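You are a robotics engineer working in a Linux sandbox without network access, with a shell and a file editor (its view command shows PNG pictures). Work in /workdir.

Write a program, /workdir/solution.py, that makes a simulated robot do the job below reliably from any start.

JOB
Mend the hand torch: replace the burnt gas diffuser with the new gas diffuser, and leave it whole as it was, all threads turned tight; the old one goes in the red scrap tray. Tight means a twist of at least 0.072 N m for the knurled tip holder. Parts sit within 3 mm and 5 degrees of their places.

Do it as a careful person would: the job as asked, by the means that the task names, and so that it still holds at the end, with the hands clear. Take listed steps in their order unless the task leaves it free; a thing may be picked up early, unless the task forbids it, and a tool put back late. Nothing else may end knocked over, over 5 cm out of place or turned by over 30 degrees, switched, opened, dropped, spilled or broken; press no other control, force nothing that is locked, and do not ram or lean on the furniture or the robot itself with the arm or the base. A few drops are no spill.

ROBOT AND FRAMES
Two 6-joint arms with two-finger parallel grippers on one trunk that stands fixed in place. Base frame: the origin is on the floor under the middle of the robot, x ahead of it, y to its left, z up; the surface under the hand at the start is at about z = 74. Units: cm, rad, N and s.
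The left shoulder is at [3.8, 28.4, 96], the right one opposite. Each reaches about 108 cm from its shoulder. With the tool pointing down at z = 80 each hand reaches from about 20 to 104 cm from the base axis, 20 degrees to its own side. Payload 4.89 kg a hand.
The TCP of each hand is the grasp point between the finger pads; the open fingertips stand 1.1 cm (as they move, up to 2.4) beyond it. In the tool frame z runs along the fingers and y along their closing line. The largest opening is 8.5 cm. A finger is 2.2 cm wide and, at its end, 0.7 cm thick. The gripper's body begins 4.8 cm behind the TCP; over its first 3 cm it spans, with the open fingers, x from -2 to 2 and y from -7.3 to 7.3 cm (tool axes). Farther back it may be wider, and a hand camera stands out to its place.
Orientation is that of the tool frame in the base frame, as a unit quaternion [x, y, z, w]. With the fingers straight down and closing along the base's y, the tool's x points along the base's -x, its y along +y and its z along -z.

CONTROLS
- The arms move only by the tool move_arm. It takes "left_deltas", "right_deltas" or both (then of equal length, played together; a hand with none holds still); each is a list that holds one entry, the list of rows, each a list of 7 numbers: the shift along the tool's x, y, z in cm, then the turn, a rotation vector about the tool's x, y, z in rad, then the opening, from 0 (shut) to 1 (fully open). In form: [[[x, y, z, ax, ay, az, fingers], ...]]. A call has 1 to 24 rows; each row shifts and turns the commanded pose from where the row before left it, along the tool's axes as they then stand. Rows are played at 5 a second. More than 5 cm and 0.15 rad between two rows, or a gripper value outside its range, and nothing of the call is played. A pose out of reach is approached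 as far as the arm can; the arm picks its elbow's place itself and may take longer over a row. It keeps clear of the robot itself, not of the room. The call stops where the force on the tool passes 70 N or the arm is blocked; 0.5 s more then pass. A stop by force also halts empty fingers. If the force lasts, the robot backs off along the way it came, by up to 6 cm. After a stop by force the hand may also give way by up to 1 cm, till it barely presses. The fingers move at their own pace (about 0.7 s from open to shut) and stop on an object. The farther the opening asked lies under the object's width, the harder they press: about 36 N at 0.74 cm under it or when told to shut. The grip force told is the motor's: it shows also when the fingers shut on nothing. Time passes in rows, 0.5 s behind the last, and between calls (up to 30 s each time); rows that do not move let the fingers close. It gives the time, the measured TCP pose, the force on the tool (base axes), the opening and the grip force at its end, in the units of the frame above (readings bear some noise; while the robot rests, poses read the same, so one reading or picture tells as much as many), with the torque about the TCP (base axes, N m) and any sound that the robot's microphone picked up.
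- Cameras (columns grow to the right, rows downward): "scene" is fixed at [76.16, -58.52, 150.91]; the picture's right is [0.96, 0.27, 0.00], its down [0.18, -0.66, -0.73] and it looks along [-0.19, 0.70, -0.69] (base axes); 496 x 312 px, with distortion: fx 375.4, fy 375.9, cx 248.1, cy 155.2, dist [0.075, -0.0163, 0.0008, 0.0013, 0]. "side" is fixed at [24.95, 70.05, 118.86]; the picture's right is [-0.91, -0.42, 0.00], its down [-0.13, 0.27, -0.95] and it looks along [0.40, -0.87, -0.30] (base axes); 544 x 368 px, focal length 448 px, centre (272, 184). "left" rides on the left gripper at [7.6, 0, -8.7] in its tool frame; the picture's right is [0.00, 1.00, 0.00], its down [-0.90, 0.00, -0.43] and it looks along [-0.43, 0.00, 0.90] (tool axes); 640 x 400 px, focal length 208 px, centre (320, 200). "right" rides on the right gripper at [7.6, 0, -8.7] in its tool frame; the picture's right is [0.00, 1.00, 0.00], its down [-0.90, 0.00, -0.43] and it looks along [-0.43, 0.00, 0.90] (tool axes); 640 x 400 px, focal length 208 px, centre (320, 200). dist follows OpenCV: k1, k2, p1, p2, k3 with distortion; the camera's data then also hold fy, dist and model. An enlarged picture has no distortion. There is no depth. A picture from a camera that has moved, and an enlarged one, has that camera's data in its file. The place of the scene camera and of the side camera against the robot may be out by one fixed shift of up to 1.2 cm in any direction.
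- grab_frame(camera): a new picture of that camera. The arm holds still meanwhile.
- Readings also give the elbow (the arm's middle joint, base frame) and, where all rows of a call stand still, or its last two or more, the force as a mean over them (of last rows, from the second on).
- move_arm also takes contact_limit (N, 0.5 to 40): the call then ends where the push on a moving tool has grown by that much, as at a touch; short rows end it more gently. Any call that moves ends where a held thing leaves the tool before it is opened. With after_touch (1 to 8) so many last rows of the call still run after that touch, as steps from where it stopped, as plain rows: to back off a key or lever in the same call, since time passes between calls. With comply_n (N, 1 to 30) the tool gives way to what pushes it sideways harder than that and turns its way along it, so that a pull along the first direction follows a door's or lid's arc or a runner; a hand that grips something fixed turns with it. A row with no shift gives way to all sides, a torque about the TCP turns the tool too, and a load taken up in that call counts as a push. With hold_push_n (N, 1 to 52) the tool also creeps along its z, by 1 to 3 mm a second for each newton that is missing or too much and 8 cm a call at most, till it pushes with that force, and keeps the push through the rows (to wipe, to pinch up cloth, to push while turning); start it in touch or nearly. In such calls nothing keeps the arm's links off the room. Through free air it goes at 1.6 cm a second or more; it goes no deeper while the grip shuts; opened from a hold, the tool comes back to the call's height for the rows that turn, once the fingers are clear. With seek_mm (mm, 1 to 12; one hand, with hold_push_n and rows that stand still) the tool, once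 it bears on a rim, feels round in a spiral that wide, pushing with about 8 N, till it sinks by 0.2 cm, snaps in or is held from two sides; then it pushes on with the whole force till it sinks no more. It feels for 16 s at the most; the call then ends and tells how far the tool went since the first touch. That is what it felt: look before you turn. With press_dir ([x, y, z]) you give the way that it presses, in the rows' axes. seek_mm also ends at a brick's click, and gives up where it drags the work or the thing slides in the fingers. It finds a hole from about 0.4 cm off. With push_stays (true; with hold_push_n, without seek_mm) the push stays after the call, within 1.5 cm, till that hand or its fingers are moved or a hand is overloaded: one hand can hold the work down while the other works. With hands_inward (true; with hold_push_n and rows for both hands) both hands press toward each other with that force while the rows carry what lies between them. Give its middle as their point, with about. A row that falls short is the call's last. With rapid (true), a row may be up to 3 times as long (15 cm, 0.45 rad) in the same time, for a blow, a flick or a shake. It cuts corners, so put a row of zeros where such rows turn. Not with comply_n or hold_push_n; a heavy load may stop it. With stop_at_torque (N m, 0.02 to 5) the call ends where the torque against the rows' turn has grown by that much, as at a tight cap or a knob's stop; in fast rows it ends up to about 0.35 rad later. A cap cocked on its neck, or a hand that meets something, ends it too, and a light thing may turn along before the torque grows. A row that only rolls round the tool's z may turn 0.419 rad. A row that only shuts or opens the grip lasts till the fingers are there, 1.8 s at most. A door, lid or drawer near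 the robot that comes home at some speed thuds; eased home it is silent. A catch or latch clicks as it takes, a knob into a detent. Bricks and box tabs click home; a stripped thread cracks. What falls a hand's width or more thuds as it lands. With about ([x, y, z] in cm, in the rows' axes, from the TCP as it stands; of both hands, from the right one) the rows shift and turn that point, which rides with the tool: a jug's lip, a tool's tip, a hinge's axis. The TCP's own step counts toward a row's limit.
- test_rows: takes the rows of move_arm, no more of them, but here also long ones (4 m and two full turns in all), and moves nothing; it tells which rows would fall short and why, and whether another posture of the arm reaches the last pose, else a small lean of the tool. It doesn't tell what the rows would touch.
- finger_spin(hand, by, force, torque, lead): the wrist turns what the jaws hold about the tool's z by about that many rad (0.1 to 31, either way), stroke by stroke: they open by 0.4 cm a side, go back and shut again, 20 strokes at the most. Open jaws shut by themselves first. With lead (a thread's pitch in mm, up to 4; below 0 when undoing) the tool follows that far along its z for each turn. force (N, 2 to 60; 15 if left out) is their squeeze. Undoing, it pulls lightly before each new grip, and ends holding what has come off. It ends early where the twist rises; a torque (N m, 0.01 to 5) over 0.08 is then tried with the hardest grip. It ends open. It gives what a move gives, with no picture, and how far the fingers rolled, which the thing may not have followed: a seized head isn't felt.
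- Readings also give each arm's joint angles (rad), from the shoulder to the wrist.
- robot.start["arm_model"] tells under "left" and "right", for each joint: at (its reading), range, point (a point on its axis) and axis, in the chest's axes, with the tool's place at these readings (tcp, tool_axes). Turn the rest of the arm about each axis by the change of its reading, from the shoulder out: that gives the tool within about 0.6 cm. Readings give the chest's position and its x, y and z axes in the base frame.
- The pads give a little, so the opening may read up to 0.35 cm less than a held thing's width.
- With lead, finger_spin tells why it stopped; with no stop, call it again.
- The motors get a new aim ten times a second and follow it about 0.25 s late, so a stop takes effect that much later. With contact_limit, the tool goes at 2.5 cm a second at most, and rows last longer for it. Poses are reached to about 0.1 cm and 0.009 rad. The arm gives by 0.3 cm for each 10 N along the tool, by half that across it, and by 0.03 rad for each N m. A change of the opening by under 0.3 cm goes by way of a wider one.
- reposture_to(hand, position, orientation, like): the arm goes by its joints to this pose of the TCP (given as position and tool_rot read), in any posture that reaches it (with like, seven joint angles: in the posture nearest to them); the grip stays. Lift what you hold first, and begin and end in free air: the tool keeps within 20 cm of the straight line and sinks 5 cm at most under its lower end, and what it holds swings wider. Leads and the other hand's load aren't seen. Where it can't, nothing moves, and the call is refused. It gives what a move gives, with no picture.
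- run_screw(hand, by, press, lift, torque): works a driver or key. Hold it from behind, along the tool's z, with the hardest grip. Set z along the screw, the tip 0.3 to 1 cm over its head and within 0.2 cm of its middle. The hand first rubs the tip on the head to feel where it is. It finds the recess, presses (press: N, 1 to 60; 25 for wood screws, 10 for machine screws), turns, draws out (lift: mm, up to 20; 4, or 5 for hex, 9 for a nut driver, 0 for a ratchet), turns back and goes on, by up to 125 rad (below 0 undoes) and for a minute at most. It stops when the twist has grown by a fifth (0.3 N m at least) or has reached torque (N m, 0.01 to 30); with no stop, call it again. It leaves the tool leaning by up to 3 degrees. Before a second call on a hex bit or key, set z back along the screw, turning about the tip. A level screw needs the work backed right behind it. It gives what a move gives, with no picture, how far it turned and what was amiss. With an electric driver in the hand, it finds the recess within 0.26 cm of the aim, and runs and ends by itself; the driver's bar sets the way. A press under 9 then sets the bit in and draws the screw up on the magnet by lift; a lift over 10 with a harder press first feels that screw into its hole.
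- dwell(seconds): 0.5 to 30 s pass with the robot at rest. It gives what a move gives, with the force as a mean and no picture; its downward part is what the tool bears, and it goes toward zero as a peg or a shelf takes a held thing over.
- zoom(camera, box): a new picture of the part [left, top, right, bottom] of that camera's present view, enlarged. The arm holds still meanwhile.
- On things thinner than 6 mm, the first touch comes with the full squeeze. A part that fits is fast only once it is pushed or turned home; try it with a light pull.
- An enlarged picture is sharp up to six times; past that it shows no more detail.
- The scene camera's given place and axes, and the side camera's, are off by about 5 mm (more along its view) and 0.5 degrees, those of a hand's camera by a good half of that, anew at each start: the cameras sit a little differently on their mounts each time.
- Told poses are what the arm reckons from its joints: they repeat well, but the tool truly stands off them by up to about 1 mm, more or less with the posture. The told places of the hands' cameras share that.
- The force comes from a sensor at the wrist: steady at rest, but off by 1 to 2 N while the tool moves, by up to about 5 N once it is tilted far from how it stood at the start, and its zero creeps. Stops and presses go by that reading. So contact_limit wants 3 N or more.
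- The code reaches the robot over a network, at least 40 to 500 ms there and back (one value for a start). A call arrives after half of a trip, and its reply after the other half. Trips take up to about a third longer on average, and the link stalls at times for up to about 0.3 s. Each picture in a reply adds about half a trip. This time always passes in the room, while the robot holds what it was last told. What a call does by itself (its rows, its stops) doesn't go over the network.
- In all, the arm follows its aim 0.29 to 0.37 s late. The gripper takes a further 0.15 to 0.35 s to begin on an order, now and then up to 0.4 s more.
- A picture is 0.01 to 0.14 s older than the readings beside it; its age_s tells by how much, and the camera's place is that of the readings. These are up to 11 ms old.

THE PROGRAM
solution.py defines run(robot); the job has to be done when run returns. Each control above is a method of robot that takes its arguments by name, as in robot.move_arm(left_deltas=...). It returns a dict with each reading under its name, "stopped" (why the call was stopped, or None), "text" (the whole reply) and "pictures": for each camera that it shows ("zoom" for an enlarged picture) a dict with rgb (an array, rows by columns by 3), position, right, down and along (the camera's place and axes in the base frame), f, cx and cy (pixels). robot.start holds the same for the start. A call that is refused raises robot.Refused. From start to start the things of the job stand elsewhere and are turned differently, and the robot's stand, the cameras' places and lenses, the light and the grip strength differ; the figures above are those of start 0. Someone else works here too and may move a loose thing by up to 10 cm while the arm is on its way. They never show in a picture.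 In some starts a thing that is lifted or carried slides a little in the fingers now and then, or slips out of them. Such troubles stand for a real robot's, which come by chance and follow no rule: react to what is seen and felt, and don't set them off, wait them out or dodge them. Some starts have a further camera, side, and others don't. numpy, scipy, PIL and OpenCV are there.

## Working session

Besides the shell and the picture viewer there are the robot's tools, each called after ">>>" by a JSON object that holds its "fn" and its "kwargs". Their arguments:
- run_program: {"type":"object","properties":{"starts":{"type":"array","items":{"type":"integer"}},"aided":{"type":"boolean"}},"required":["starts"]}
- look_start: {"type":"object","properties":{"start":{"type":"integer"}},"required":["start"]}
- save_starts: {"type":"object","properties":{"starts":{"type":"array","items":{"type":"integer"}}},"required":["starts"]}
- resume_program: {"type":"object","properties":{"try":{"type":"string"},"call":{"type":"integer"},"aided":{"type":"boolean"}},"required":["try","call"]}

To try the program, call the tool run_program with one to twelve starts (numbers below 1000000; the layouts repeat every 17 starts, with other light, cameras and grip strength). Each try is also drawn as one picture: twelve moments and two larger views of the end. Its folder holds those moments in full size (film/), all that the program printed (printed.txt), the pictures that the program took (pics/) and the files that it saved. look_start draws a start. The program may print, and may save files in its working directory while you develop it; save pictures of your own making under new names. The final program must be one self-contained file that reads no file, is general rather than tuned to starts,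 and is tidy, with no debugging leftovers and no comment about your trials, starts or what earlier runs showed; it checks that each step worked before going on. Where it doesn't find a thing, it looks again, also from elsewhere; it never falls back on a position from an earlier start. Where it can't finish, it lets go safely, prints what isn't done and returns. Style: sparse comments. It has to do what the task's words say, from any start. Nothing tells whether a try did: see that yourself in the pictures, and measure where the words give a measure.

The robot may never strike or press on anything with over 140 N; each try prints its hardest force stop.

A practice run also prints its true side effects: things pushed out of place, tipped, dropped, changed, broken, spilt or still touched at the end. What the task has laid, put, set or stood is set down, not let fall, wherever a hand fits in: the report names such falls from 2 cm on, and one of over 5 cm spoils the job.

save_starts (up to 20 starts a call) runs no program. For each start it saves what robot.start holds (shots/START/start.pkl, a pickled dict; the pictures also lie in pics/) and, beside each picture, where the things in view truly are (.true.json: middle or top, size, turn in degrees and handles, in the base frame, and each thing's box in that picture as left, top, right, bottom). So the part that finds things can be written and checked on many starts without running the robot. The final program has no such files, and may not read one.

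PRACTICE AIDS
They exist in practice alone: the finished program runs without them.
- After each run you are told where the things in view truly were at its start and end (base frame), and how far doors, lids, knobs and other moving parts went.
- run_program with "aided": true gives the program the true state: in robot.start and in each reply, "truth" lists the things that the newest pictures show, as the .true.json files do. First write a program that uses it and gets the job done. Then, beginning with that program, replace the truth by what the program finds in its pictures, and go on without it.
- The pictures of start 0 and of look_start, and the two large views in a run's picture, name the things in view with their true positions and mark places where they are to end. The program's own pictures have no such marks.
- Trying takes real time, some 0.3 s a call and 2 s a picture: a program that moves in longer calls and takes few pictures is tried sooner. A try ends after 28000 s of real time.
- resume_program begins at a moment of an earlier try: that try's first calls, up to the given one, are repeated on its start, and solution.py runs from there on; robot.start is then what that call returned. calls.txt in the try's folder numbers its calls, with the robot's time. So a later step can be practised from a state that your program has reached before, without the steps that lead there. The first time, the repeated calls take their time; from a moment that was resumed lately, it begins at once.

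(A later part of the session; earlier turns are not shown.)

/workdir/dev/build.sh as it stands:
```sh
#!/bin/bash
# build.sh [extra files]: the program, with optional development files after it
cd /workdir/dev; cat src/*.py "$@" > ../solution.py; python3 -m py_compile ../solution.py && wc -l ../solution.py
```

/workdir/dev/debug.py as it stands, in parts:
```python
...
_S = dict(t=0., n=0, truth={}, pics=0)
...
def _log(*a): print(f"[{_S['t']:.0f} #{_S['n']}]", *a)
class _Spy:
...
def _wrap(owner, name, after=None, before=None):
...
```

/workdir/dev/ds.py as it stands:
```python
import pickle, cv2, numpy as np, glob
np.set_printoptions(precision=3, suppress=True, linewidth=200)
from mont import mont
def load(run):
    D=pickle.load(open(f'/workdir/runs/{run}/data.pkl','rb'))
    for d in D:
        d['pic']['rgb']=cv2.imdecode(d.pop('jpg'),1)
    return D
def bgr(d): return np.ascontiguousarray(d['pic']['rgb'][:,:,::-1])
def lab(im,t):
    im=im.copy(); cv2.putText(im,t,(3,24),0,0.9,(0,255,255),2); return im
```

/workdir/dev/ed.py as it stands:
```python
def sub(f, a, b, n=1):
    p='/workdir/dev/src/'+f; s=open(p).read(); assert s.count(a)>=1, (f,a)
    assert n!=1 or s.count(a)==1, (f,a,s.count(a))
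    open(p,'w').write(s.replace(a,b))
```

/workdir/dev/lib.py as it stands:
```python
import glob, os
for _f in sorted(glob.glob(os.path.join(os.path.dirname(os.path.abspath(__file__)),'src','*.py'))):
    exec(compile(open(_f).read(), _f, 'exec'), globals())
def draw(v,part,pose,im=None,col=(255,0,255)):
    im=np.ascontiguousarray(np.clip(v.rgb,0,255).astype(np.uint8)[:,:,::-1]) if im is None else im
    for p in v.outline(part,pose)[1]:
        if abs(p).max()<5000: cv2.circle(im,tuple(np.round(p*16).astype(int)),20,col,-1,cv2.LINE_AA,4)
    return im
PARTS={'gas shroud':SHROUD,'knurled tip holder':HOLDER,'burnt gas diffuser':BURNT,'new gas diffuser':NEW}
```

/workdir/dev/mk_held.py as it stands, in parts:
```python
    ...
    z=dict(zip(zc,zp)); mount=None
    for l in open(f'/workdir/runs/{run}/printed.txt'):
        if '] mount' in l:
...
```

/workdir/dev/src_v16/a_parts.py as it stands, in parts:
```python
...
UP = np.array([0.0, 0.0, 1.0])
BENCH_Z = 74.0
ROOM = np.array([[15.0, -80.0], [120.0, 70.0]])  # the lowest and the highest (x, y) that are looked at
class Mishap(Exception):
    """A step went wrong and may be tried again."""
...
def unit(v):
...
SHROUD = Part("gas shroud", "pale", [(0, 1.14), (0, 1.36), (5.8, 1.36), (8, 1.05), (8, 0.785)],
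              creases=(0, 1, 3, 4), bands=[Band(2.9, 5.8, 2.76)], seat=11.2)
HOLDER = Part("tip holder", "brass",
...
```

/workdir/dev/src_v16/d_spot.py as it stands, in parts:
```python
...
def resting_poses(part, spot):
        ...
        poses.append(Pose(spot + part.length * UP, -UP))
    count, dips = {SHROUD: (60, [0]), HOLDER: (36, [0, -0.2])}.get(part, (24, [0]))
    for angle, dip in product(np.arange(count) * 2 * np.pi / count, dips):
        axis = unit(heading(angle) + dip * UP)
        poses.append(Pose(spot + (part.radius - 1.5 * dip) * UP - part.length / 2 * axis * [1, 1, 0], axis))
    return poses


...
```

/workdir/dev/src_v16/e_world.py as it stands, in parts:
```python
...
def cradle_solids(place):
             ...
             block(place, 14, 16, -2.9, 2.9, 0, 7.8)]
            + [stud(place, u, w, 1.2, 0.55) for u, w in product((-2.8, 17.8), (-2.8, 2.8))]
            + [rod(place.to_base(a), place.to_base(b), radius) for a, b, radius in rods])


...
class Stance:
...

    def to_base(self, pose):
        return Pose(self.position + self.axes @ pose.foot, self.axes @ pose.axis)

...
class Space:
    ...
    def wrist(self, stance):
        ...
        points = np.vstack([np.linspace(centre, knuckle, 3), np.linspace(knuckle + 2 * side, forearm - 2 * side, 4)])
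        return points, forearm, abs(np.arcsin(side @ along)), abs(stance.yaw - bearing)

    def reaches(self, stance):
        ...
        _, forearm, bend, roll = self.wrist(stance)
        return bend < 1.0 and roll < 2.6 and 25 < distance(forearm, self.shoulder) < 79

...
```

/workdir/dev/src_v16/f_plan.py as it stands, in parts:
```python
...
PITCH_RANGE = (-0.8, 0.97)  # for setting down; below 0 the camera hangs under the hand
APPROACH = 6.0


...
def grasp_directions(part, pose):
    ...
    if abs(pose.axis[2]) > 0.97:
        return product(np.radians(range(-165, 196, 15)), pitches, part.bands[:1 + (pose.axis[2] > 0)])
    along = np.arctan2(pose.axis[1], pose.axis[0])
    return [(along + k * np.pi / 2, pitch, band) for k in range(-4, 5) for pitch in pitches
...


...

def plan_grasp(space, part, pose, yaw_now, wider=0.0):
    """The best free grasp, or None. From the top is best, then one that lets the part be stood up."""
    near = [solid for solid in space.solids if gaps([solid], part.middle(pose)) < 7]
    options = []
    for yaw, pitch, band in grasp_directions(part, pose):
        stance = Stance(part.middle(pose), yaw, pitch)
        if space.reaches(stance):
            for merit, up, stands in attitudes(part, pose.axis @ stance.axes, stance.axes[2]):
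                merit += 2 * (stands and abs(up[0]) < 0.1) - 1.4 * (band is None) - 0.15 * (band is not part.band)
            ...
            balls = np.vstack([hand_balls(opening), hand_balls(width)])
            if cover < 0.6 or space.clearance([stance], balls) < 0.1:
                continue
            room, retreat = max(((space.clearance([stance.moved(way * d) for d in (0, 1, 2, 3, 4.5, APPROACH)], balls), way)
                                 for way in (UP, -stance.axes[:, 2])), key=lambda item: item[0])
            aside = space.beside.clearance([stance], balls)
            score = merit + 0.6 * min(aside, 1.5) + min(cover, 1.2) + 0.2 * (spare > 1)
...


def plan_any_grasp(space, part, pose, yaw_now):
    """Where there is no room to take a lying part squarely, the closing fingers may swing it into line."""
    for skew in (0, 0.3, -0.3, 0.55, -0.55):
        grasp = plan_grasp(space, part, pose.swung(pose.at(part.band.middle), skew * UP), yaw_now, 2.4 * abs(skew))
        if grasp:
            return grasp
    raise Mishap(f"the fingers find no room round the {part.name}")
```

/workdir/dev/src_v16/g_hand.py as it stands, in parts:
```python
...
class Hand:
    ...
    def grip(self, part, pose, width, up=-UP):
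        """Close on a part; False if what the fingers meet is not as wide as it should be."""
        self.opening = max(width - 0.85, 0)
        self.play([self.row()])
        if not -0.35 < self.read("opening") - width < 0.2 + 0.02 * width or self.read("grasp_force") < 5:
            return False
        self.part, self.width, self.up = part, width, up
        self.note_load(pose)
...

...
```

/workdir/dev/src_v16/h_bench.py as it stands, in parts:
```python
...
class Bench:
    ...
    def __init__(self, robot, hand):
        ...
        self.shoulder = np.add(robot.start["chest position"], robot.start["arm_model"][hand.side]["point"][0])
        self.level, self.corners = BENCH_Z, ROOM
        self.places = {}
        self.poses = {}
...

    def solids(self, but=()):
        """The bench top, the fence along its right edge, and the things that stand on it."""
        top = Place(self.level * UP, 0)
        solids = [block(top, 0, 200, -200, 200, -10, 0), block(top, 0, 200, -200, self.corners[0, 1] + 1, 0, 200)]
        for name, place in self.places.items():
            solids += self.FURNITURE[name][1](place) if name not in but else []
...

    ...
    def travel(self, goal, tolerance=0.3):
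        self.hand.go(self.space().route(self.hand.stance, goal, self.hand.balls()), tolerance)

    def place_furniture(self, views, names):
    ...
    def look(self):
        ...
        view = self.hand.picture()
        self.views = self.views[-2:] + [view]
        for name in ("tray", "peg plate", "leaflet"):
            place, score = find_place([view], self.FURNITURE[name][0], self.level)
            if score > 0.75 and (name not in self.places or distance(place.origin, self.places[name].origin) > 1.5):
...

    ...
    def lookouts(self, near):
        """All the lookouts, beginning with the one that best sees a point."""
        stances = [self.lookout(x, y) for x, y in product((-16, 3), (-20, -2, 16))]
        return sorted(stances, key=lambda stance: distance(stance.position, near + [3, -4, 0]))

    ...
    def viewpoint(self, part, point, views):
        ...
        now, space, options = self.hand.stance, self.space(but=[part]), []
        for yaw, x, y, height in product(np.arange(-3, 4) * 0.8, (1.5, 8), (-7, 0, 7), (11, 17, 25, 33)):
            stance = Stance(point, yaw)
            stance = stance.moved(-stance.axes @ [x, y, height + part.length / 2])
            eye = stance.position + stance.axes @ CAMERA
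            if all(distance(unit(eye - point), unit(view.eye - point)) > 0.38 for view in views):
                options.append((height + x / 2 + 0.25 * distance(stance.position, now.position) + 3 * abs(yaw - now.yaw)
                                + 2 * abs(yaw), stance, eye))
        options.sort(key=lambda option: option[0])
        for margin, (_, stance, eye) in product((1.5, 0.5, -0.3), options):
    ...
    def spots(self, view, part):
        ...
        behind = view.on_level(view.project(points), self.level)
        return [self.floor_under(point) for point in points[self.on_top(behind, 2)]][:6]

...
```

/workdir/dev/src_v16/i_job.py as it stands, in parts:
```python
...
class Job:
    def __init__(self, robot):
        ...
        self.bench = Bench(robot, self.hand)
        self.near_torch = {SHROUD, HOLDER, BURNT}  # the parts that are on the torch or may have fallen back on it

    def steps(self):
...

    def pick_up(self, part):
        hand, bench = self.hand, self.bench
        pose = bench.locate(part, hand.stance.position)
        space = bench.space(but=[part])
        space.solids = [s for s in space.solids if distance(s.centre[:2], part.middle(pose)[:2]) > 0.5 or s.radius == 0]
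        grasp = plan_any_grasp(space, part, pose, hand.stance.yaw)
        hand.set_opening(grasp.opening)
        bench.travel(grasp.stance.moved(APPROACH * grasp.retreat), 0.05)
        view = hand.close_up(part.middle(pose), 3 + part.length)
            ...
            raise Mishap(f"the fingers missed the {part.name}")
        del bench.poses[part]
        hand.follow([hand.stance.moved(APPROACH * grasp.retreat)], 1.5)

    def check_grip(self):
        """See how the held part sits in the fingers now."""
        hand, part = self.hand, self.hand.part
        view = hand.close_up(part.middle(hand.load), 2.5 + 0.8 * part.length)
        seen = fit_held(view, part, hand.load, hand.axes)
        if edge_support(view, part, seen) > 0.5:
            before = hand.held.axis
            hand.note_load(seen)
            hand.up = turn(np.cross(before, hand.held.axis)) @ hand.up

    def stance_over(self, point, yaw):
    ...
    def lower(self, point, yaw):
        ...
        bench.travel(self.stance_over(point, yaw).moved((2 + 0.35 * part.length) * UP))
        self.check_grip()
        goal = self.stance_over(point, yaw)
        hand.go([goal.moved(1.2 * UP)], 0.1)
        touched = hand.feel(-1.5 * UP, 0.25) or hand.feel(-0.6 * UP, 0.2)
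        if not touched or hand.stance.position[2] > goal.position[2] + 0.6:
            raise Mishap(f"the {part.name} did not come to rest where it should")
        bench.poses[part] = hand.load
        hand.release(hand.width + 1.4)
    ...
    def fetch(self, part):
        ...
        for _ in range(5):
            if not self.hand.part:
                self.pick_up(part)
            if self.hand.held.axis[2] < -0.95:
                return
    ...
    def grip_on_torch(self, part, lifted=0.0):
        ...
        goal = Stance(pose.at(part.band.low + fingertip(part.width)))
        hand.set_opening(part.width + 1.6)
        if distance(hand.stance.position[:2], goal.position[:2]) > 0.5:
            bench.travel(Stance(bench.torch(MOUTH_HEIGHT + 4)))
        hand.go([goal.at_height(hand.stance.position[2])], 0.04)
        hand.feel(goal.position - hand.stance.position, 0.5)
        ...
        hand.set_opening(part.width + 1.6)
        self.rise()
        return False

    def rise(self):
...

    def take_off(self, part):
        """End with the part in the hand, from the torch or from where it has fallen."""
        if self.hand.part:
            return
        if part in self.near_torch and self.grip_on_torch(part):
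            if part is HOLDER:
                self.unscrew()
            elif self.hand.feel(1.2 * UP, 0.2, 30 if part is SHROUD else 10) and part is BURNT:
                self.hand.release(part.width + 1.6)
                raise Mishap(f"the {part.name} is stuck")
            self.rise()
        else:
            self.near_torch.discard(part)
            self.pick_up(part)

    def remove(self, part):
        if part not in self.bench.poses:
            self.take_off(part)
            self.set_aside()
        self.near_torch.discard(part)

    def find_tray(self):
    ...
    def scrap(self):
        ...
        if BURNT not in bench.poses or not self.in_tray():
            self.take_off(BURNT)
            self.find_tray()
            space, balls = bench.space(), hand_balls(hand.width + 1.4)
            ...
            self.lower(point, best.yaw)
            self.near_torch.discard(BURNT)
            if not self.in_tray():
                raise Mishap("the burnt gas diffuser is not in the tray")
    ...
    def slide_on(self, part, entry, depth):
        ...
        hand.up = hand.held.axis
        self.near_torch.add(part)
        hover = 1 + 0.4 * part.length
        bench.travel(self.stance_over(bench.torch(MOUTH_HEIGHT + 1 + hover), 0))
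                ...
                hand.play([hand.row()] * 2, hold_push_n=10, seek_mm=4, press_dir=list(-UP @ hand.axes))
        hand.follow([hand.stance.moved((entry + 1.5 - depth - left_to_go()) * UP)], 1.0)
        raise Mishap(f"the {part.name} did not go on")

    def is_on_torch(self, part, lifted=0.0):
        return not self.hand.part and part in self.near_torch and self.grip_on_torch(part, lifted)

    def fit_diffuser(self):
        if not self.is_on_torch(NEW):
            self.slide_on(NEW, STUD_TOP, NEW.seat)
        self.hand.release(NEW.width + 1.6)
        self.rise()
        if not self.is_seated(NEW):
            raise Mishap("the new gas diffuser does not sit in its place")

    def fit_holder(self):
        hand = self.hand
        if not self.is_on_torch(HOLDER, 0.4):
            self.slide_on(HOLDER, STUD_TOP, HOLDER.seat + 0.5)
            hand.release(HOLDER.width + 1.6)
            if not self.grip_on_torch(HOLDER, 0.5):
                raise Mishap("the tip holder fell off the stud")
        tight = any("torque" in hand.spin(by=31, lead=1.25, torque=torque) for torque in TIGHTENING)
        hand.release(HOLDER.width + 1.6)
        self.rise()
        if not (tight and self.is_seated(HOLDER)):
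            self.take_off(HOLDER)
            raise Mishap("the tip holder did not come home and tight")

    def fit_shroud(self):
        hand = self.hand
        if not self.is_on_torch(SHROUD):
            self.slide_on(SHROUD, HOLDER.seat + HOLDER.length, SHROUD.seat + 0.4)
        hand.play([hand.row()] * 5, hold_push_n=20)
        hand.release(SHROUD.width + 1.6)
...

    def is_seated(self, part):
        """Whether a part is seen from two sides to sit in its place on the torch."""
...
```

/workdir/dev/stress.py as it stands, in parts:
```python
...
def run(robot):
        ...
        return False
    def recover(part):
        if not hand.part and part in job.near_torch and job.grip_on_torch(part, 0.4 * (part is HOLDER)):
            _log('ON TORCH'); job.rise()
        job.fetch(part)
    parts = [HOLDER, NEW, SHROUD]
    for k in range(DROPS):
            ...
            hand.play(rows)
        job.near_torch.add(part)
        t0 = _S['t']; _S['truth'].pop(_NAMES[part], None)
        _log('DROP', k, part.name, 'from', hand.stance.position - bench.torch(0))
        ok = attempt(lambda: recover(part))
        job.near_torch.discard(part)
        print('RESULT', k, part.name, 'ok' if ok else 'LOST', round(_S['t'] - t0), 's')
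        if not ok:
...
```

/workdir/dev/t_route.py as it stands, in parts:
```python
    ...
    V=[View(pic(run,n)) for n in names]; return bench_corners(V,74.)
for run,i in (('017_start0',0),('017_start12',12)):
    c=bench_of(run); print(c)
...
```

```bash
cd /workdir/dev; cat > t_fence.py <<'E'
from ds import *
from lib import *
ims=[]
for i in (0,1,12):
    s=pickle.load(open(f'/workdir/shots/{i}/start.pkl','rb'))
    v=View(s['pictures']['right']); im=np.ascontiguousarray(np.clip(v.rgb,0,255).astype(np.uint8)[:,:,::-1]); ims.append(cv2.resize(im,None,fx=1.25,fy=1.25))
    print(i,v.eye,list(s['pictures']))
cv2.imwrite('/tmp/m.png',np.vstack([np.hstack(ims[:2]),np.hstack([ims[2],cv2.resize(cv2.imread('/workdir/start0/pics/000_side.png'),(800,500))])]))
E
python3 t_fence.py
```

```text
0 [ 43.18 -23.49 129.34] ['scene', 'right', 'left', 'side']
1 [ 52.28 -24.85 120.81] ['scene', 'right', 'left', 'side']
12 [ 38.26 -12.03 128.73] ['scene', 'right', 'left', 'side']
```

View /tmp/m.png

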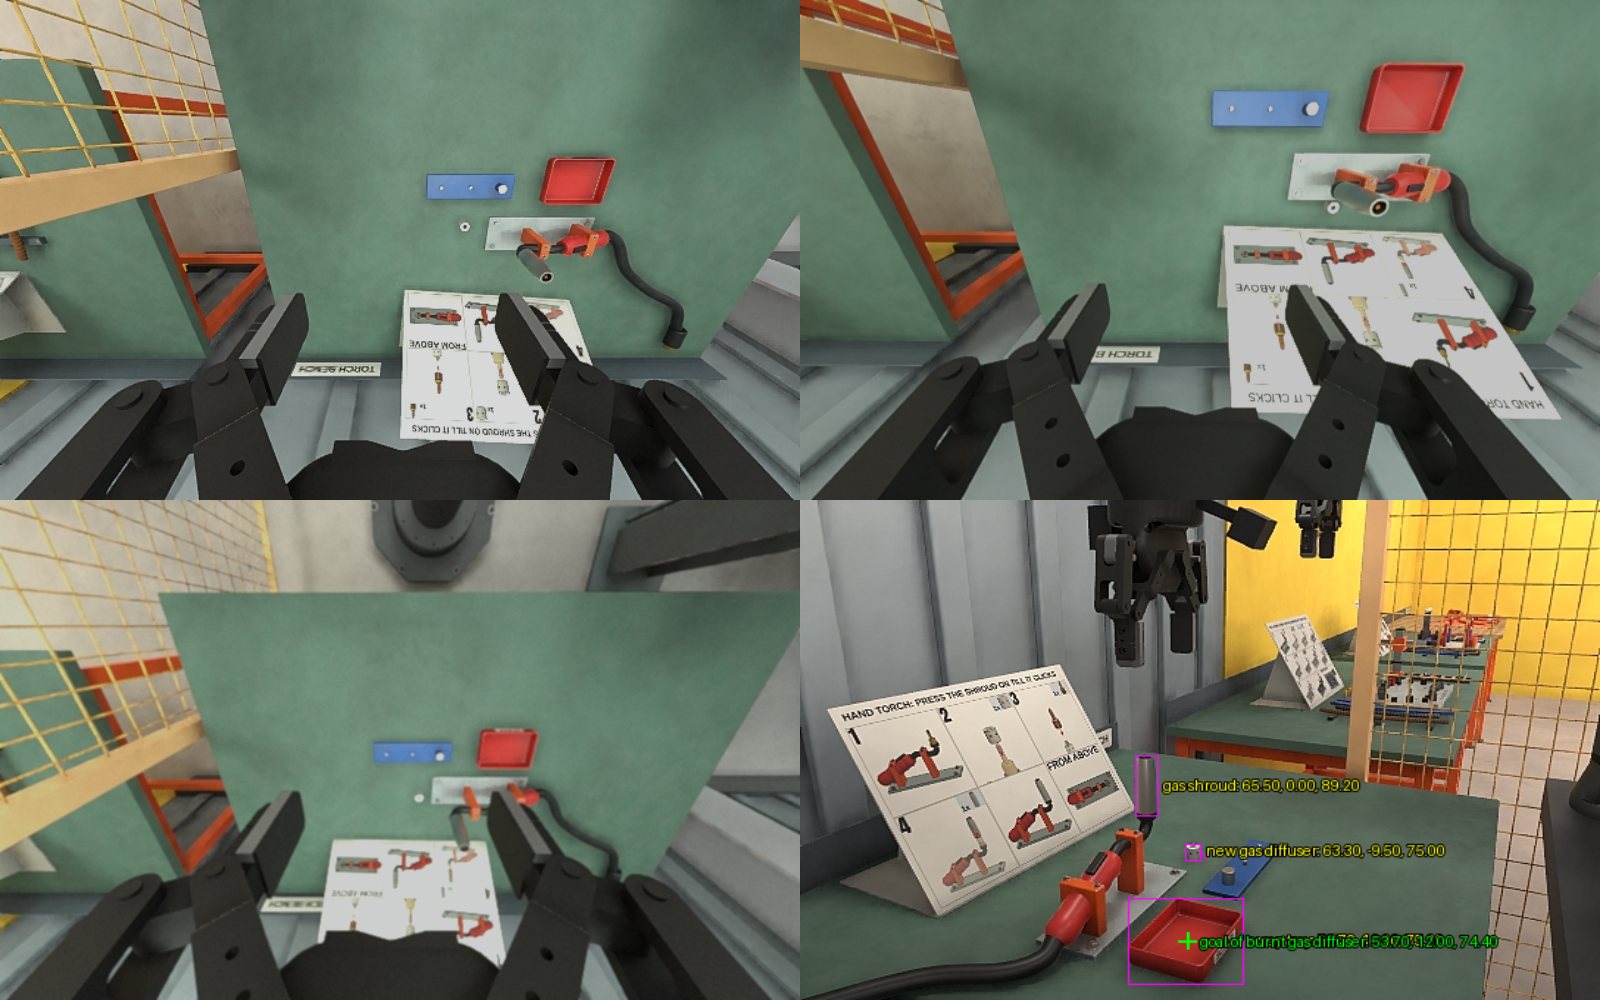

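```bash
cd /workdir/dev; cat > t_fence.py <<'E'
from ds import *
from lib import *
s=pickle.load(open('/workdir/shots/0/start.pkl','rb'))
a=View(s['pictures']['right']); b=View(s['pictures']['side'])
def ray(v,p): 
    d=v.axes@np.array([*(np.array(p)-v.centre)/v.f,1]); return v.eye[:2],d[:2]
(e1,d1),(e2,d2)=ray(a,(96,152)),ray(b,(386,103))
t=np.linalg.solve(np.column_stack([d1,-d2]),e2-e1); print('post',e1+t[0]*d1, 'edge',a.on_level((190,120),74.))
M=s['arm_model']['right']
def fk(q):
    p=np.array(M['tcp']); R=np.array(M['tool_axes']).T
    for j in range(6,-1,-1):
        if j==2: continue
        T=turn(np.array(M['axis'][j])*(q[j]-M['at'][j])); c=np.array(M['point'][j]); p=c+T@(p-c); R=T@R
    return p+[0,0,96],R
sp=Space([],np.array([6,-42,96.]))
rng=np.random.default_rng(0)
def roll2(st):
    along=st.axes[:,2]; centre=st.position-24.2*along; dx,dy,_=centre-sp.shoulder
    bearing=np.arctan2(dy,dx)-np.arcsin(13.4/max(np.hypot(dx,dy),14)); side=heading(bearing+np.pi/2)
    k=np.cross(side,along)@st.axes; w=st.yaw-bearing
    return w+np.angle((k[0]+1j*k[1])*np.exp(-1j*w)), w
for _ in range(14):
    pos=np.array([rng.uniform(45,80),rng.uniform(-30,15),78]); yaw=rng.uniform(-2.5,3.2); pit=rng.uniform(-1,1)
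    q=np.array(M['at']); cur=Stance(fk(q)[0])
    for st in cur.toward(Stance(pos,yaw,pit),4):
        def res(x):
            p,R=fk(x); return np.concatenate([p-st.position,30*Rotation.from_matrix(R.T@st.axes).as_rotvec(),[x[2]]])
        q=least_squares(res,q).x
    print(round(yaw,2),round(pit,2),'j',q.round(2),'model',np.round(roll2(st),2),'bend',round(sp.wrist(st)[2],2))
E
python3 t_fence.py
```

```text
post [37.273  4.788] edge [ 47.64  -55.744  74.   ]
-2.27 -0.97 j [ 0.33  1.19 -0.    0.71  1.    2.01  2.81] model [-2.81 -2.6 ] bend 0.44
0.96 0.46 j [ 0.55  1.48 -0.    0.    1.13  1.74 -0.38] model [0.36 0.4 ] bend 0.17
2.15 -0.99 j [ 0.32  1.03  0.    1.18  1.83  0.63 -2.02] model [2.02 1.83] bend 0.95
1.66 -0.65 j [-0.21  0.79  0.    1.52  2.09  0.95 -1.94] model [1.94 1.87] bend 0.62
-0.79 -0.15 j [0.36 0.89 0.   1.25 2.21 1.71 1.14] model [-1.14 -1.15] bend 0.14
1.32 0.29 j [ 0.25  0.37 -0.    2.2   2.43  1.83 -1.06] model [1.06 1.07] bend 0.26
3.18 0.96 j [ 0.34  0.91 -0.    2.02  3.87  1.81 -2.97] model [2.97 2.85] bend 0.24
1.42 -0.22 j [ 0.34  0.8  -0.    1.46  2.37  1.37 -1.08] model [1.08 1.09] bend 0.2
0.49 -0.38 j [ 0.59  0.6  -0.    2.04  3.02  1.61  0.09] model [-0.09 -0.1 ] bend 0.04
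2.82 -0.28 j [ 0.51  0.94 -0.    1.11  1.85  1.36 -2.34] model [2.34 2.32] bend 0.21
0.89 -0.32 j [ 0.13  0.61  0.    1.93  2.78  1.35 -0.73] model [0.73 0.76] bend 0.22
-1.21 0.25 j [0.52 0.79 0.   1.46 2.29 1.33 1.73] model [-1.73 -1.72] bend 0.24
1.99 -0.52 j [ 0.46  0.64 -0.    1.85  2.52  1.05 -1.51] model [1.51 1.52] bend 0.52
-0.58 -0.7 j [ 0.17  0.82 -0.    1.78  3.15  2.03  0.62] model [-0.62 -0.75] bend 0.46
```

```bash
cd /workdir/dev; cat > e9.py <<'E'
from ed import sub
# parts and poses
sub('a_parts.py', 'bands=[Band(2.9, 5.8, 2.76)], seat=11.2)', 'bands=[Band(2.9, 5.8, 2.76), Band(0.2, 2.9, 2.76)], seat=11.2)')
sub('d_spot.py', '''    count, dips = {SHROUD: (60, [0]), HOLDER: (36, [0, -0.2])}.get(part, (24, [0]))
    for angle, dip in product(np.arange(count) * 2 * np.pi / count, dips):
        axis = unit(heading(angle) + dip * UP)
        poses.append(Pose(spot + (part.radius - 1.5 * dip) * UP - part.length / 2 * axis * [1, 1, 0], axis))
''', '''    count, slopes = {SHROUD: (60, [0, -0.25, 0.25]), HOLDER: (36, [0, -0.2, -0.55, 0.35])}.get(part, (24, [0]))
    for angle, slope in product(np.arange(count) * 2 * np.pi / count, slopes):
        axis = unit(heading(angle) + slope * UP)
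        rise = max(part.radius, part.radius_at(part.length) - part.length * axis[2])
        poses.append(Pose(spot + rise * UP - part.length / 2 * axis * [1, 1, 0], axis))
''')
# world
sub('e_world.py', '[stud(place, u, w, 1.2, 0.55) for u, w in product((-2.8, 17.8), (-2.8, 2.8))]',
    '[block(place, u - 0.5, u + 0.5, w - 0.5, w + 0.5, 0, 1.3) for u, w in product((-2.8, 17.8), (-2.8, 2.8))]')
sub('e_world.py', '''        return points, forearm, abs(np.arcsin(side @ along)), abs(stance.yaw - bearing)
''', '''        x, y, _ = (knuckle - centre) @ stance.axes
        roll = stance.yaw - bearing
        roll += np.angle(complex(x, y) * np.exp(-1j * roll))
        return points, forearm, abs(np.arcsin(side @ along)), abs(roll)
''')
sub('e_world.py', 'roll < 2.6', 'roll < 2.9')
# planning
sub('f_plan.py', '''        return product(np.radians(range(-165, 196, 15)), pitches, part.bands[:1 + (pose.axis[2] > 0)])
''', '''        return product(YAWS, pitches, part.bands)
''')
sub('f_plan.py', 'APPROACH = 6.0\n', 'YAWS = np.radians(range(-165, 211, 15))\nAPPROACH = 6.0\n')
sub('f_plan.py', '''def plan_grasp(space, part, pose, yaw_now, wider=0.0):
    """The best free grasp, or None. From the top is best, then one that lets the part be stood up."""
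    near = [solid for solid in space.solids if gaps([solid], part.middle(pose)) < 7]
''', '''def best_retreat(space, stance, balls, load):
    """The room on the freer way out from a grasp, and that way: straight up or back along the fingers."""
    def room(way):
        stances = [stance.moved(way * d) for d in (0, 1, 2, 3, 4.5, APPROACH)]
        return min(space.clearance(stances, balls), space.clearance(stances[2:], load) + 0.4)

    return max(((room(way), way) for way in (UP, -stance.axes[:, 2])), key=lambda item: item[0])


def plan_grasp(space, part, pose, yaw_now, wider=0.0, failed=()):
    """The best free grasp, or None. From the top is best, then one that lets the part be stood up."""
    near = [solid for solid in space.solids if gaps([solid], part.middle(pose)) < 7]
    itself = Space(part_solids(part, pose), space.shoulder)
''')
sub('f_plan.py', '''        if space.reaches(stance):
            for merit''', '''        if space.reaches(stance) and not any(stance.points_like(other) for other in failed):
            for merit''')
sub('f_plan.py', '''            if cover < 0.6 or space.clearance([stance], balls) < 0.1:
                continue
            room, retreat = max(((space.clearance([stance.moved(way * d) for d in (0, 1, 2, 3, 4.5, APPROACH)], balls), way)
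                                 for way in (UP, -stance.axes[:, 2])), key=lambda item: item[0])
''', '''            palm = balls[balls[:, 2] < -5]
            if cover < 0.6 or space.clearance([stance], balls) < 0.1 or itself.clearance([stance], palm) < 0:
                continue
            room, retreat = best_retreat(space, stance, balls, part_balls(part, stance.to_tool(pose)))
''')
sub('f_plan.py', '''def plan_any_grasp(space, part, pose, yaw_now):
    """Where there is no room to take a lying part squarely, the closing fingers may swing it into line."""
    for skew in (0, 0.3, -0.3, 0.55, -0.55):
        grasp = plan_grasp(space, part, pose.swung(pose.at(part.band.middle), skew * UP), yaw_now, 2.4 * abs(skew))
        if grasp:
            return grasp
    raise Mishap(f"the fingers find no room round the {part.name}")
''', '''def plan_any_grasp(space, part, pose, yaw_now, failed):
    """Where there is no room to take a lying part squarely, the closing fingers may swing it into line."""
    grasps = (plan_grasp(space, part, pose.swung(pose.at(part.band.middle), skew * UP), yaw_now, 2.4 * abs(skew), failed)
              for skew in (0, 0.3, -0.3, 0.55, -0.55))
    return next(filter(None, grasps), None)


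def plan_drag(space, part, pose, failed):
    """Where to press the shut fingers on a part, and the shift that draws it out into the open."""
    body, balls = part_balls(part, pose), hand_balls(0)

    def room(shift):
        return gaps(space.beside.solids, body[:, :3] + shift) - body[:, 3]

    shifts = [shift for shift in circle(3.5, count=12)
              if min(room(share * shift).min() for share in (0.1, 0.25, 0.5)) > min(room(0).min(), 0) - 0.2]
    shifts.sort(key=lambda shift: 0.2 * distance(pose.foot + shift, space.shoulder) - room(shift + UP).mean())
    tops = body[:, :3] + np.outer(body[:, 3], UP)
    tops = sorted(tops[tops[:, 2] > tops[:, 2].max() - 0.3], key=lambda top: distance(top, part.middle(pose)))
    for shift, pitch, top, yaw in product(shifts, (0, 0.3, -0.3, 0.6, -0.6, 0.85), tops, sorted(YAWS[1::2], key=abs)):
        stance = Stance(top, yaw, pitch)
        stance = stance.moved(-stance.axes @ [-1.1 * np.sign(pitch), 0, fingertip(0)])
        path = [stance.moved(share * way) for way in (shift, APPROACH * UP) for share in (0.3, 0.6, 1)] + [stance]
        if (space.reaches(stance) and not any(stance.points_like(other) for other in failed)
                and space.clearance(path, balls) > 0.2):
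            return stance, shift
    raise Mishap(f"the fingers find no room round the {part.name}")
''')
sub('e_world.py', '''    def to_base(self, pose):
        return Pose(self.position + self.axes @ pose.foot''', '''    def points_like(self, other):
        return np.linalg.norm(self.axes - other.axes) < 0.6

    def to_base(self, pose):
        return Pose(self.position + self.axes @ pose.foot''')
# hand
sub('g_hand.py', '''        self.opening = max(width - 0.85, 0)
        self.play([self.row()])
''', '''        self.opening = max(width - 0.85, 0)
        self.play([self.row()])
        if self.read("grasp_force") < 5 and self.read("opening") > self.opening + 0.3:
            self.play([self.row()] * 3)
''')
# bench
sub('h_bench.py', '''    def solids(self, but=()):
        """The bench top, the fence along its right edge, and the things that stand on it."""
        top = Place(self.level * UP, 0)
        solids = [block(top, 0, 200, -200, 200, -10, 0), block(top, 0, 200, -200, self.corners[0, 1] + 1, 0, 200)]
''', '''    def solids(self, but=(), fence_margin=1.0):
        """The bench top, the fence along its right edge, and the things that stand on it."""
        top, fence = Place(self.level * UP, 0), self.corners[0, 1] + fence_margin
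        solids = [block(top, 0, 200, -200, 200, -10, 0), block(top, 0, 200, -200, fence, 0, 200)]
''')
sub('h_bench.py', '''        self.hand.go(self.space().route(self.hand.stance, goal, self.hand.balls()), tolerance)
''', '''        space = Space(self.solids(fence_margin=-0.5), self.shoulder)
        self.hand.go(space.route(self.hand.stance, goal, self.hand.balls()), tolerance)
''')
sub('h_bench.py', 'self.level, self.corners = BENCH_Z, ROOM\n', 'self.level, self.corners = BENCH_Z, ROOM.copy()\n')
sub('h_bench.py', '''        self.views = self.views[-2:] + [view]
''', '''        self.views = self.views[-2:] + [view]
        self.corners[0, 0] = min(self.corners[0, 0], bench_corners([view], self.level)[0, 0])
''')
sub('h_bench.py', 'product((-16, 3), (-20, -2, 16))', 'product((-19, 3), (-20, -2, 16))')
sub('h_bench.py', 'points[self.on_top(behind, 2)]', 'points[self.on_top(behind, 1)]')
sub('h_bench.py', '''        for yaw, x, y, height in product(np.arange(-3, 4) * 0.8, (1.5, 8), (-7, 0, 7), (11, 17, 25, 33)):
            stance = Stance(point, yaw)
            stance = stance.moved(-stance.axes @ [x, y, height + part.length / 2])
            eye = stance.position + stance.axes @ CAMERA
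            if all(distance(unit(eye - point), unit(view.eye - point)) > 0.38 for view in views):
                options.append((height + x / 2 + 0.25 * distance(stance.position, now.position) + 3 * abs(yaw - now.yaw)
                                + 2 * abs(yaw), stance, eye))
''', '''        for yaw, pitch, x, y, height in product(np.arange(-3, 4) * 0.8, (0, -0.4), (1.5, 8), (-7, 0, 7), (11, 17, 25, 33)):
            stance = Stance(point, yaw, pitch)
            stance = stance.moved(-stance.axes @ [x, y, height + part.length / 2])
            eye = stance.position + stance.axes @ CAMERA
            if all(distance(unit(eye - point), unit(view.eye - point)) > 0.38 for view in views):
                effort = 0.25 * distance(stance.position, now.position) + 3 * abs(yaw - now.yaw) + 2 * abs(yaw)
                options.append((height + x / 2 + 30 * abs(pitch) + effort, stance, eye))
''')
# job
sub('i_job.py', '''        self.near_torch = {SHROUD, HOLDER, BURNT}  # the parts that are on the torch or may have fallen back on it
''', '''        self.failed = []  # the stances that have not brought the present part into the hand
''')
sub('i_job.py', '''    def pick_up(self, part):
        hand, bench = self.hand, self.bench
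        pose = bench.locate(part, hand.stance.position)
        space = bench.space(but=[part])
        space.solids = [s for s in space.solids if distance(s.centre[:2], part.middle(pose)[:2]) > 0.5 or s.radius == 0]
        grasp = plan_any_grasp(space, part, pose, hand.stance.yaw)
        hand.set_opening(grasp.opening)
''', '''    def drag(self, stance, shift):
        hand = self.hand
        self.failed.append(stance)
        hand.set_opening(0)
        self.bench.travel(stance.moved(APPROACH * UP), 0.1)
        if hand.feel(-(APPROACH + 0.5) * UP, 0.3, 4):
            hand.feel(shift - 0.15 * UP, 0.2, 15)
        hand.feel(APPROACH * UP, 0.5, 15)

    def find_grasp(self, part):
        """Locate a part and choose a grasp; one that is hemmed in is first drawn out into the open."""
        bench = self.bench
        for _ in range(4):
            before = bench.poses.get(part)
            pose = bench.locate(part, self.hand.stance.position)
            if before is None or distance(before.foot, pose.foot) > 1:
                self.failed.clear()
            space, middle = bench.space(but=[part]), part.middle(pose)
            on_its_peg = [s.radius > 0 and distance(s.centre[:2], middle[:2]) < 0.5 for s in space.solids]
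            space.solids = [solid for solid, is_peg in zip(space.solids, on_its_peg) if not is_peg]
            grasp = plan_any_grasp(space, part, pose, self.hand.stance.yaw, self.failed)
            if grasp:
                return pose, space, grasp
            self.drag(*plan_drag(space, part, pose, self.failed))
        raise Mishap(f"the {part.name} is hemmed in")

    def pick_up(self, part):
        hand, bench = self.hand, self.bench
        pose, space, grasp = self.find_grasp(part)
        self.failed.append(grasp.stance)
        hand.set_opening(grasp.opening)
''')
sub('i_job.py', '''        del bench.poses[part]
        hand.follow''', '''        del bench.poses[part]
        self.failed.clear()
        hand.follow''')
sub('i_job.py', '''        """See how the held part sits in the fingers now."""
''', '''        """See how the held part sits in the fingers now; False if that cannot be made out."""
''')
sub('i_job.py', '''        if edge_support(view, part, seen) > 0.5:
            before = hand.held.axis
            hand.note_load(seen)
            hand.up = turn(np.cross(before, hand.held.axis)) @ hand.up
''', '''        if edge_support(view, part, seen) < 0.5:
            return False
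        before = hand.held.axis
        hand.note_load(seen)
        hand.up = turn(np.cross(before, hand.held.axis)) @ hand.up
        return True
''')
sub('i_job.py', '''        self.check_grip()
        goal = self.stance_over(point, yaw)
        hand.go([goal.moved(1.2 * UP)], 0.1)
        touched = hand.feel(-1.5 * UP, 0.25) or hand.feel(-0.6 * UP, 0.2)
        if not touched or hand.stance.position[2] > goal.position[2] + 0.6:
            raise Mishap(f"the {part.name} did not come to rest where it should")
''', '''        seen = self.check_grip()
        goal = self.stance_over(point, yaw)
        if seen:
            hand.go([goal.moved(1.2 * UP)], 0.1)
        touched = hand.feel((point[2] - hand.stance.position[2]) * UP, 0.25)
        if not touched or (seen and hand.stance.position[2] > goal.position[2] + 0.6):
            raise Mishap(f"the {part.name} did not come to rest where it should")
''')
sub('i_job.py', '''            if not self.hand.part:
                self.pick_up(part)
            if self.hand.held''', '''            self.take(part)
            if self.hand.held''')
sub('i_job.py', '''        hand.set_opening(part.width + 1.6)
        if distance(hand.stance.position[:2], goal.position[:2]) > 0.5:
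            bench.travel(Stance(bench.torch(MOUTH_HEIGHT + 4)))
''', '''        if distance(hand.stance.position[:2], goal.position[:2]) > 0.5 or hand.stance.position[2] > goal.position[2] + 2:
            hand.set_opening(FULL_OPENING)
            bench.travel(Stance(bench.torch(MOUTH_HEIGHT + 5)))
''')
sub('i_job.py', '''    def take_off(self, part):
        """End with the part in the hand, from the torch or from where it has fallen."""
        if self.hand.part:
            return
        if part in self.near_torch and self.grip_on_torch(part):
            if part is HOLDER:
                self.unscrew()
            elif self.hand.feel(1.2 * UP, 0.2, 30 if part is SHROUD else 10) and part is BURNT:
                self.hand.release(part.width + 1.6)
                raise Mishap(f"the {part.name} is stuck")
            self.rise()
        else:
            self.near_torch.discard(part)
            self.pick_up(part)

    def remove(self, part):
        if part not in self.bench.poses:
            self.take_off(part)
            self.set_aside()
        self.near_torch.discard(part)
''', '''    def take(self, part):
        """End with the part in the hand. One that has no known place on the bench may be on the torch."""
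        if self.hand.part:
            return
        if part not in self.bench.poses and self.grip_on_torch(part):
            if part is HOLDER:
                self.unscrew()
            elif self.hand.feel(1.2 * UP, 0.2, 30 if part is SHROUD else 10) and part is not SHROUD:
                self.hand.release(part.width + 1.6)
                raise Mishap(f"the {part.name} is stuck")
            self.rise()
        else:
            self.pick_up(part)

    def remove(self, part):
        if part not in self.bench.poses:
            self.take(part)
            self.set_aside()
''')
sub('i_job.py', '''            self.take_off(BURNT)
''', '''            self.take(BURNT)
''')
sub('i_job.py', '''            self.near_torch.discard(BURNT)
''', '')
sub('i_job.py', '''        self.near_torch.add(part)
''', '')
sub('i_job.py', '''        hand.follow([hand.stance.moved((entry + 1.5 - depth - left_to_go()) * UP)], 1.0)
        raise''', '''        self.rise()
        self.set_aside()
        raise''')
s=open('src/i_job.py').read()
a=s.index('    def is_on_torch('); b=s.index('    def is_seated(')
s=s[:a]+'''    def fit_diffuser(self):
        self.slide_on(NEW, STUD_TOP, NEW.seat)
        self.let_go(NEW)

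    def fit_holder(self):
        hand = self.hand
        self.slide_on(HOLDER, STUD_TOP, HOLDER.seat + 0.5)
        hand.release(HOLDER.width + 1.6)
        if not self.grip_on_torch(HOLDER, 0.5):
            raise Mishap("the tip holder fell off the stud")
        tight = any("torque" in hand.spin(by=31, lead=1.25, torque=torque) for torque in TIGHTENING)
        self.let_go(HOLDER)
        if not tight:
            raise Mishap("the tip holder did not come tight")

    def fit_shroud(self):
        self.slide_on(SHROUD, HOLDER.seat + HOLDER.length, SHROUD.seat + 0.4)
        self.hand.play([self.hand.row()] * 5, hold_push_n=20)
        self.let_go(SHROUD)

    def let_go(self, part):
        self.hand.release(part.width + 1.6)
        self.rise()
        if not self.is_seated(part):
            raise Mishap(f"the {part.name} does not sit in its place")

'''+s[b:]
open('src/i_job.py','w').write(s)
E
python3 e9.py && ./build.sh && grep -n "near_torch\|take_off" src/*.py
```

```text
1597 ../solution.py
```

```bash
cd /workdir/dev; cat > e10.py <<'E'
from ed import sub
sub('i_job.py', '''        if distance(hand.stance.position[:2], goal.position[:2]) > 0.5 or hand.stance.position[2] > goal.position[2] + 2:
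            hand.set_opening(FULL_OPENING)
            bench.travel(Stance(bench.torch(MOUTH_HEIGHT + 5)))
''', '''        offset = hand.stance.position - goal.position
        if np.hypot(*offset[:2]) < 0.5 and offset[2] < 2.5:
            hand.set_opening(part.width + 1.6)
        else:
            bench.travel(Stance(bench.torch(MOUTH_HEIGHT + 5)))
            hand.set_opening(FULL_OPENING)
''')
sub('i_job.py', '''            if before is None or distance(before.foot, pose.foot) > 1:
                self.failed.clear()
            space, middle = bench.space(but=[part]), part.middle(pose)
''', '''            space, middle = bench.space(but=[part]), part.middle(pose)
            if before is None or distance(part.middle(before), middle) > 1:
                self.failed.clear()
''')
E
python3 e10.py
python3 - <<'E'
s=open('stress.py').read()
a=s.index('    def recover(part):'); b=s.index('    parts = [')
s=s[:a]+s[b:]
s=s.replace("        job.near_torch.add(part)\n","").replace("        job.near_torch.discard(part)\n","").replace("recover(part)","job.fetch(part)").replace("n=4","n=6")
open('stress.py','w').write(s)
E
cat > t_plan4.py <<'E'
from t_plan2 import *
def show(i,part,rel,ax):
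    sp,S,T=world(i); sp.solids[1]=block(Place(74*UP,0),0,200,-200,S[1]-55,0,200)
    ax=unit(np.array(ax,float)); m=S+rel; pose=Pose(m-part.length/2*ax,ax); t0=time.time()
    g=plan_any_grasp(sp,part,pose,0.,[])
    print(i,part.name,rel, g and (g.stance, g.retreat, g.stands, g.opening, g.stance.to_tool(pose).foot), round(time.time()-t0,1))
    t0=time.time()
    try: print('    drag',plan_drag(sp,part,pose,[]), round(time.time()-t0,1))
    except Mishap as e: print('    ',e, round(time.time()-t0,1))
if __name__=='__main__':
    show(0,SHROUD,[-1.2,-2.45,2.05],[.05,1,0])
    show(7,NEW,[6.2,11.5,1.0],[0,0,1])
    show(10,SHROUD,[4.8,-5.85,1.6],[-.08,-.99,-.09])
    show(7,SHROUD,[-.1,.15,2.1],[.98,.22,0])
    show(7,HOLDER,[2.0,-4.4,1.2],[.38,-.79,-.49])
    show(12,HOLDER,[16.3,.9,.8],[.14,-.99,0])
    show(1,NEW,[-34.2,-1.1,1],[1,0,0])
E
python3 t_plan4.py
```

```text
0 gas shroud [-1.2, -2.45, 2.05] (Stance(position=array([64.151, -5.427, 77.304]), yaw=np.float64(1.5208379310729538), pitch=-0.4), array([-0.019, -0.389,  0.921]), False, 4.359999999999999, array([1.428, 0.   , 0.758])) 1.9
    drag (Stance(position=array([64.477, -4.664, 80.028]), yaw=np.float64(0.5235987755982988), pitch=-0.3), array([-0. , -3.5,  0. ])) 1.1
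7 new gas diffuser [6.2, 11.5, 1.0] None 18.3
    drag (Stance(position=array([82.042, 11.5  , 79.01 ]), yaw=np.float64(3.141592653589793), pitch=0.3), array([-0. , -3.5,  0. ])) 0.0
10 gas shroud [4.8, -5.85, 1.6] None 6.6
    drag (Stance(position=array([ 70.3 , -10.85,  79.36]), yaw=np.float64(0.0), pitch=0), array([-1.75 , -3.031,  0.   ])) 0.0
7 gas shroud [-0.1, 0.15, 2.1] (Stance(position=array([72.41 , -0.521, 77.201]), yaw=np.float64(0.22082876972934834), pitch=-0.79), array([-0.693, -0.156,  0.704]), False, 4.359999999999999, array([1.441, 0.   , 0.111])) 0.5
    drag (Stance(position=array([72.07 , -0.935, 80.062]), yaw=np.float64(1.0471975511965976), pitch=-0.6), array([-3.5,  0. ,  0. ])) 1.6
7 tip holder [2.0, -4.4, 1.2] (Stance(position=array([78.213, -5.882, 76.923]), yaw=np.float64(2.0191390084715106), pitch=-0.2), array([0., 0., 1.]), False, 2.3600000000000003, array([-3.26 ,  0.   ,  1.378])) 0.9
    drag (Stance(position=array([76.676, -3.54 , 79.416]), yaw=np.float64(1.0471975511965976), pitch=-0.6), array([-1.75 , -3.031,  0.   ])) 0.2
12 tip holder [16.3, 0.9, 0.8] None 1.0
    drag (Stance(position=array([91.465,  1.298, 78.242]), yaw=np.float64(-2.0943951023931953), pitch=0.6), array([-3.5,  0. ,  0. ])) 0.0
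1 new gas diffuser [-34.2, -1.1, 1] (Stance(position=array([27.841, -6.1  , 76.649]), yaw=np.float64(0.0), pitch=0.79), array([0., 0., 1.]), True, 3.55, array([ 0.617, -0.   ,  2.965])) 0.1
    drag (Stance(position=array([26.3 , -6.1 , 78.38]), yaw=np.float64(0.0), pitch=0), array([-3.031, -1.75 ,  0.   ])) 0.0
```

```bash
cd /workdir/dev; python3 - <<'E'
from ed import sub
sub('f_plan.py','''    grasps = (plan_grasp(space, part, pose.swung(pose.at(part.band.middle), skew * UP), yaw_now, 2.4 * abs(skew), failed)
              for skew in (0, 0.3, -0.3, 0.55, -0.55))
    return next(filter(None, grasps), None)
''','''    for skew in (0,) if abs(pose.axis[2]) > 0.97 else (0, 0.3, -0.3, 0.55, -0.55):
        skewed = pose.swung(pose.at(part.band.middle), skew * UP)
        grasp = plan_grasp(space, part, skewed, yaw_now, 2.4 * abs(skew), failed)
        if grasp:
            return grasp
    return None
''')
E
cat > mk_resume.py <<'E'
import re, sys, numpy as np
CASES=[('017_start10',577),('017_start7',166),('017_start7',509),('017_start7',718),('017_start12',376),('017_start12',822),('017_start0',210),('017_start0',605),('017_start1',444),('017_start1',164)]
num=lambda s:[float(x) for x in re.findall(r'-?\d+\.?\d*',s)]
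out=[]
for run,call in CASES:
    poses={}; 
    for line in open(f'/workdir/runs/{run}/printed.txt'):
        m=re.match(r'\[(\d+) #(\d+)\]\s+(.*)',line)
        if not m: continue
        t,n,rest=int(m[1]),int(m[2]),m[3]
        if n>call: break
        if rest.startswith('mount'): v=num(rest); mouth=v[1:4]; mount=v[4:7]+[x/1000 for x in v[7:10]]
        if rest.startswith('look'): places=eval(rest[5:])
        if rest.startswith("release ('"): v=num(rest); poses[rest.split("'")[1]]=v[:6]
        if rest.startswith('located'):
            v=num(rest); name=rest[8:rest.index(' [')]; L={'gas shroud':8,'tip holder':4.18}.get(name,2)
            poses[name]=list(np.array(v[:3])-L/2*np.array(v[3:6]))+v[3:6]; poses[name]=[float(x) for x in poses[name]]
        if rest.startswith('DROP'): part=re.match(r'DROP \d+ (.*) from',rest)[1]; t0=t
    poses.pop(part,None)
    out.append(dict(run=run,call=call,t=t0,mouth=mouth,mount=mount,places=places,poses=poses,part=part))
open('resume.py','w').write('''
CASES=%r
def run(robot):
    c=min(CASES,key=lambda c:abs(c['t']-robot.start['time_s']))
    robot.start.setdefault('arm_model',{'right':{'point':[[6.,-42.,0.]]}})
    robot=_Spy(robot); _S['verbose']=False
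    job=Job(robot); hand,bench=job.hand,job.bench
    parts={p.name:p for p in (SHROUD,HOLDER,NEW,BURNT)}; part=parts[c['part']]; print('CASE',c['run'],c['call'],part.name)
    hand.opening=float(min(hand.read('opening'),8.5)); hand.mount=np.array(c['mount']); mouth=np.array(c['mouth'])
    bench.level=mouth[2]-MOUTH_HEIGHT
    bench.corners=np.array([[mouth[0]-33,mouth[1]-56],[mouth[0]+39,mouth[1]+64]])
    bench.places={n:Place(np.array([x,y,bench.level]),np.radians(a)) for n,(x,y,a) in c['places'].items()}
    bench.places['cradle'].origin=mouth-MOUTH_HEIGHT*UP
    bench.poses={parts[n]:Pose(np.array(v[:3]),unit(np.array(v[3:]))) for n,v in c['poses'].items()}
    hand.gain=hand.picture().gain
    ok=False
    for _ in range(6):
        try: job.fetch(part); job.set_aside(); job.fetch(part); ok=True; break
        except (Mishap, robot.Refused) as trouble:
            print(f"Trouble: {trouble}."); job.back_off()
    print('RESULT',ok,_S['t']-c['t'])
    job.leave()
''' % out)
E
python3 mk_resume.py; cat >> debug.py <<'E'
_wrap(Job, 'drag', before=lambda j, s, d: _log(' DRAG', s.position, round(s.yaw, 2), s.pitch, d))
E
./build.sh debug.py resume.py
```

```text
1686 ../solution.py
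```

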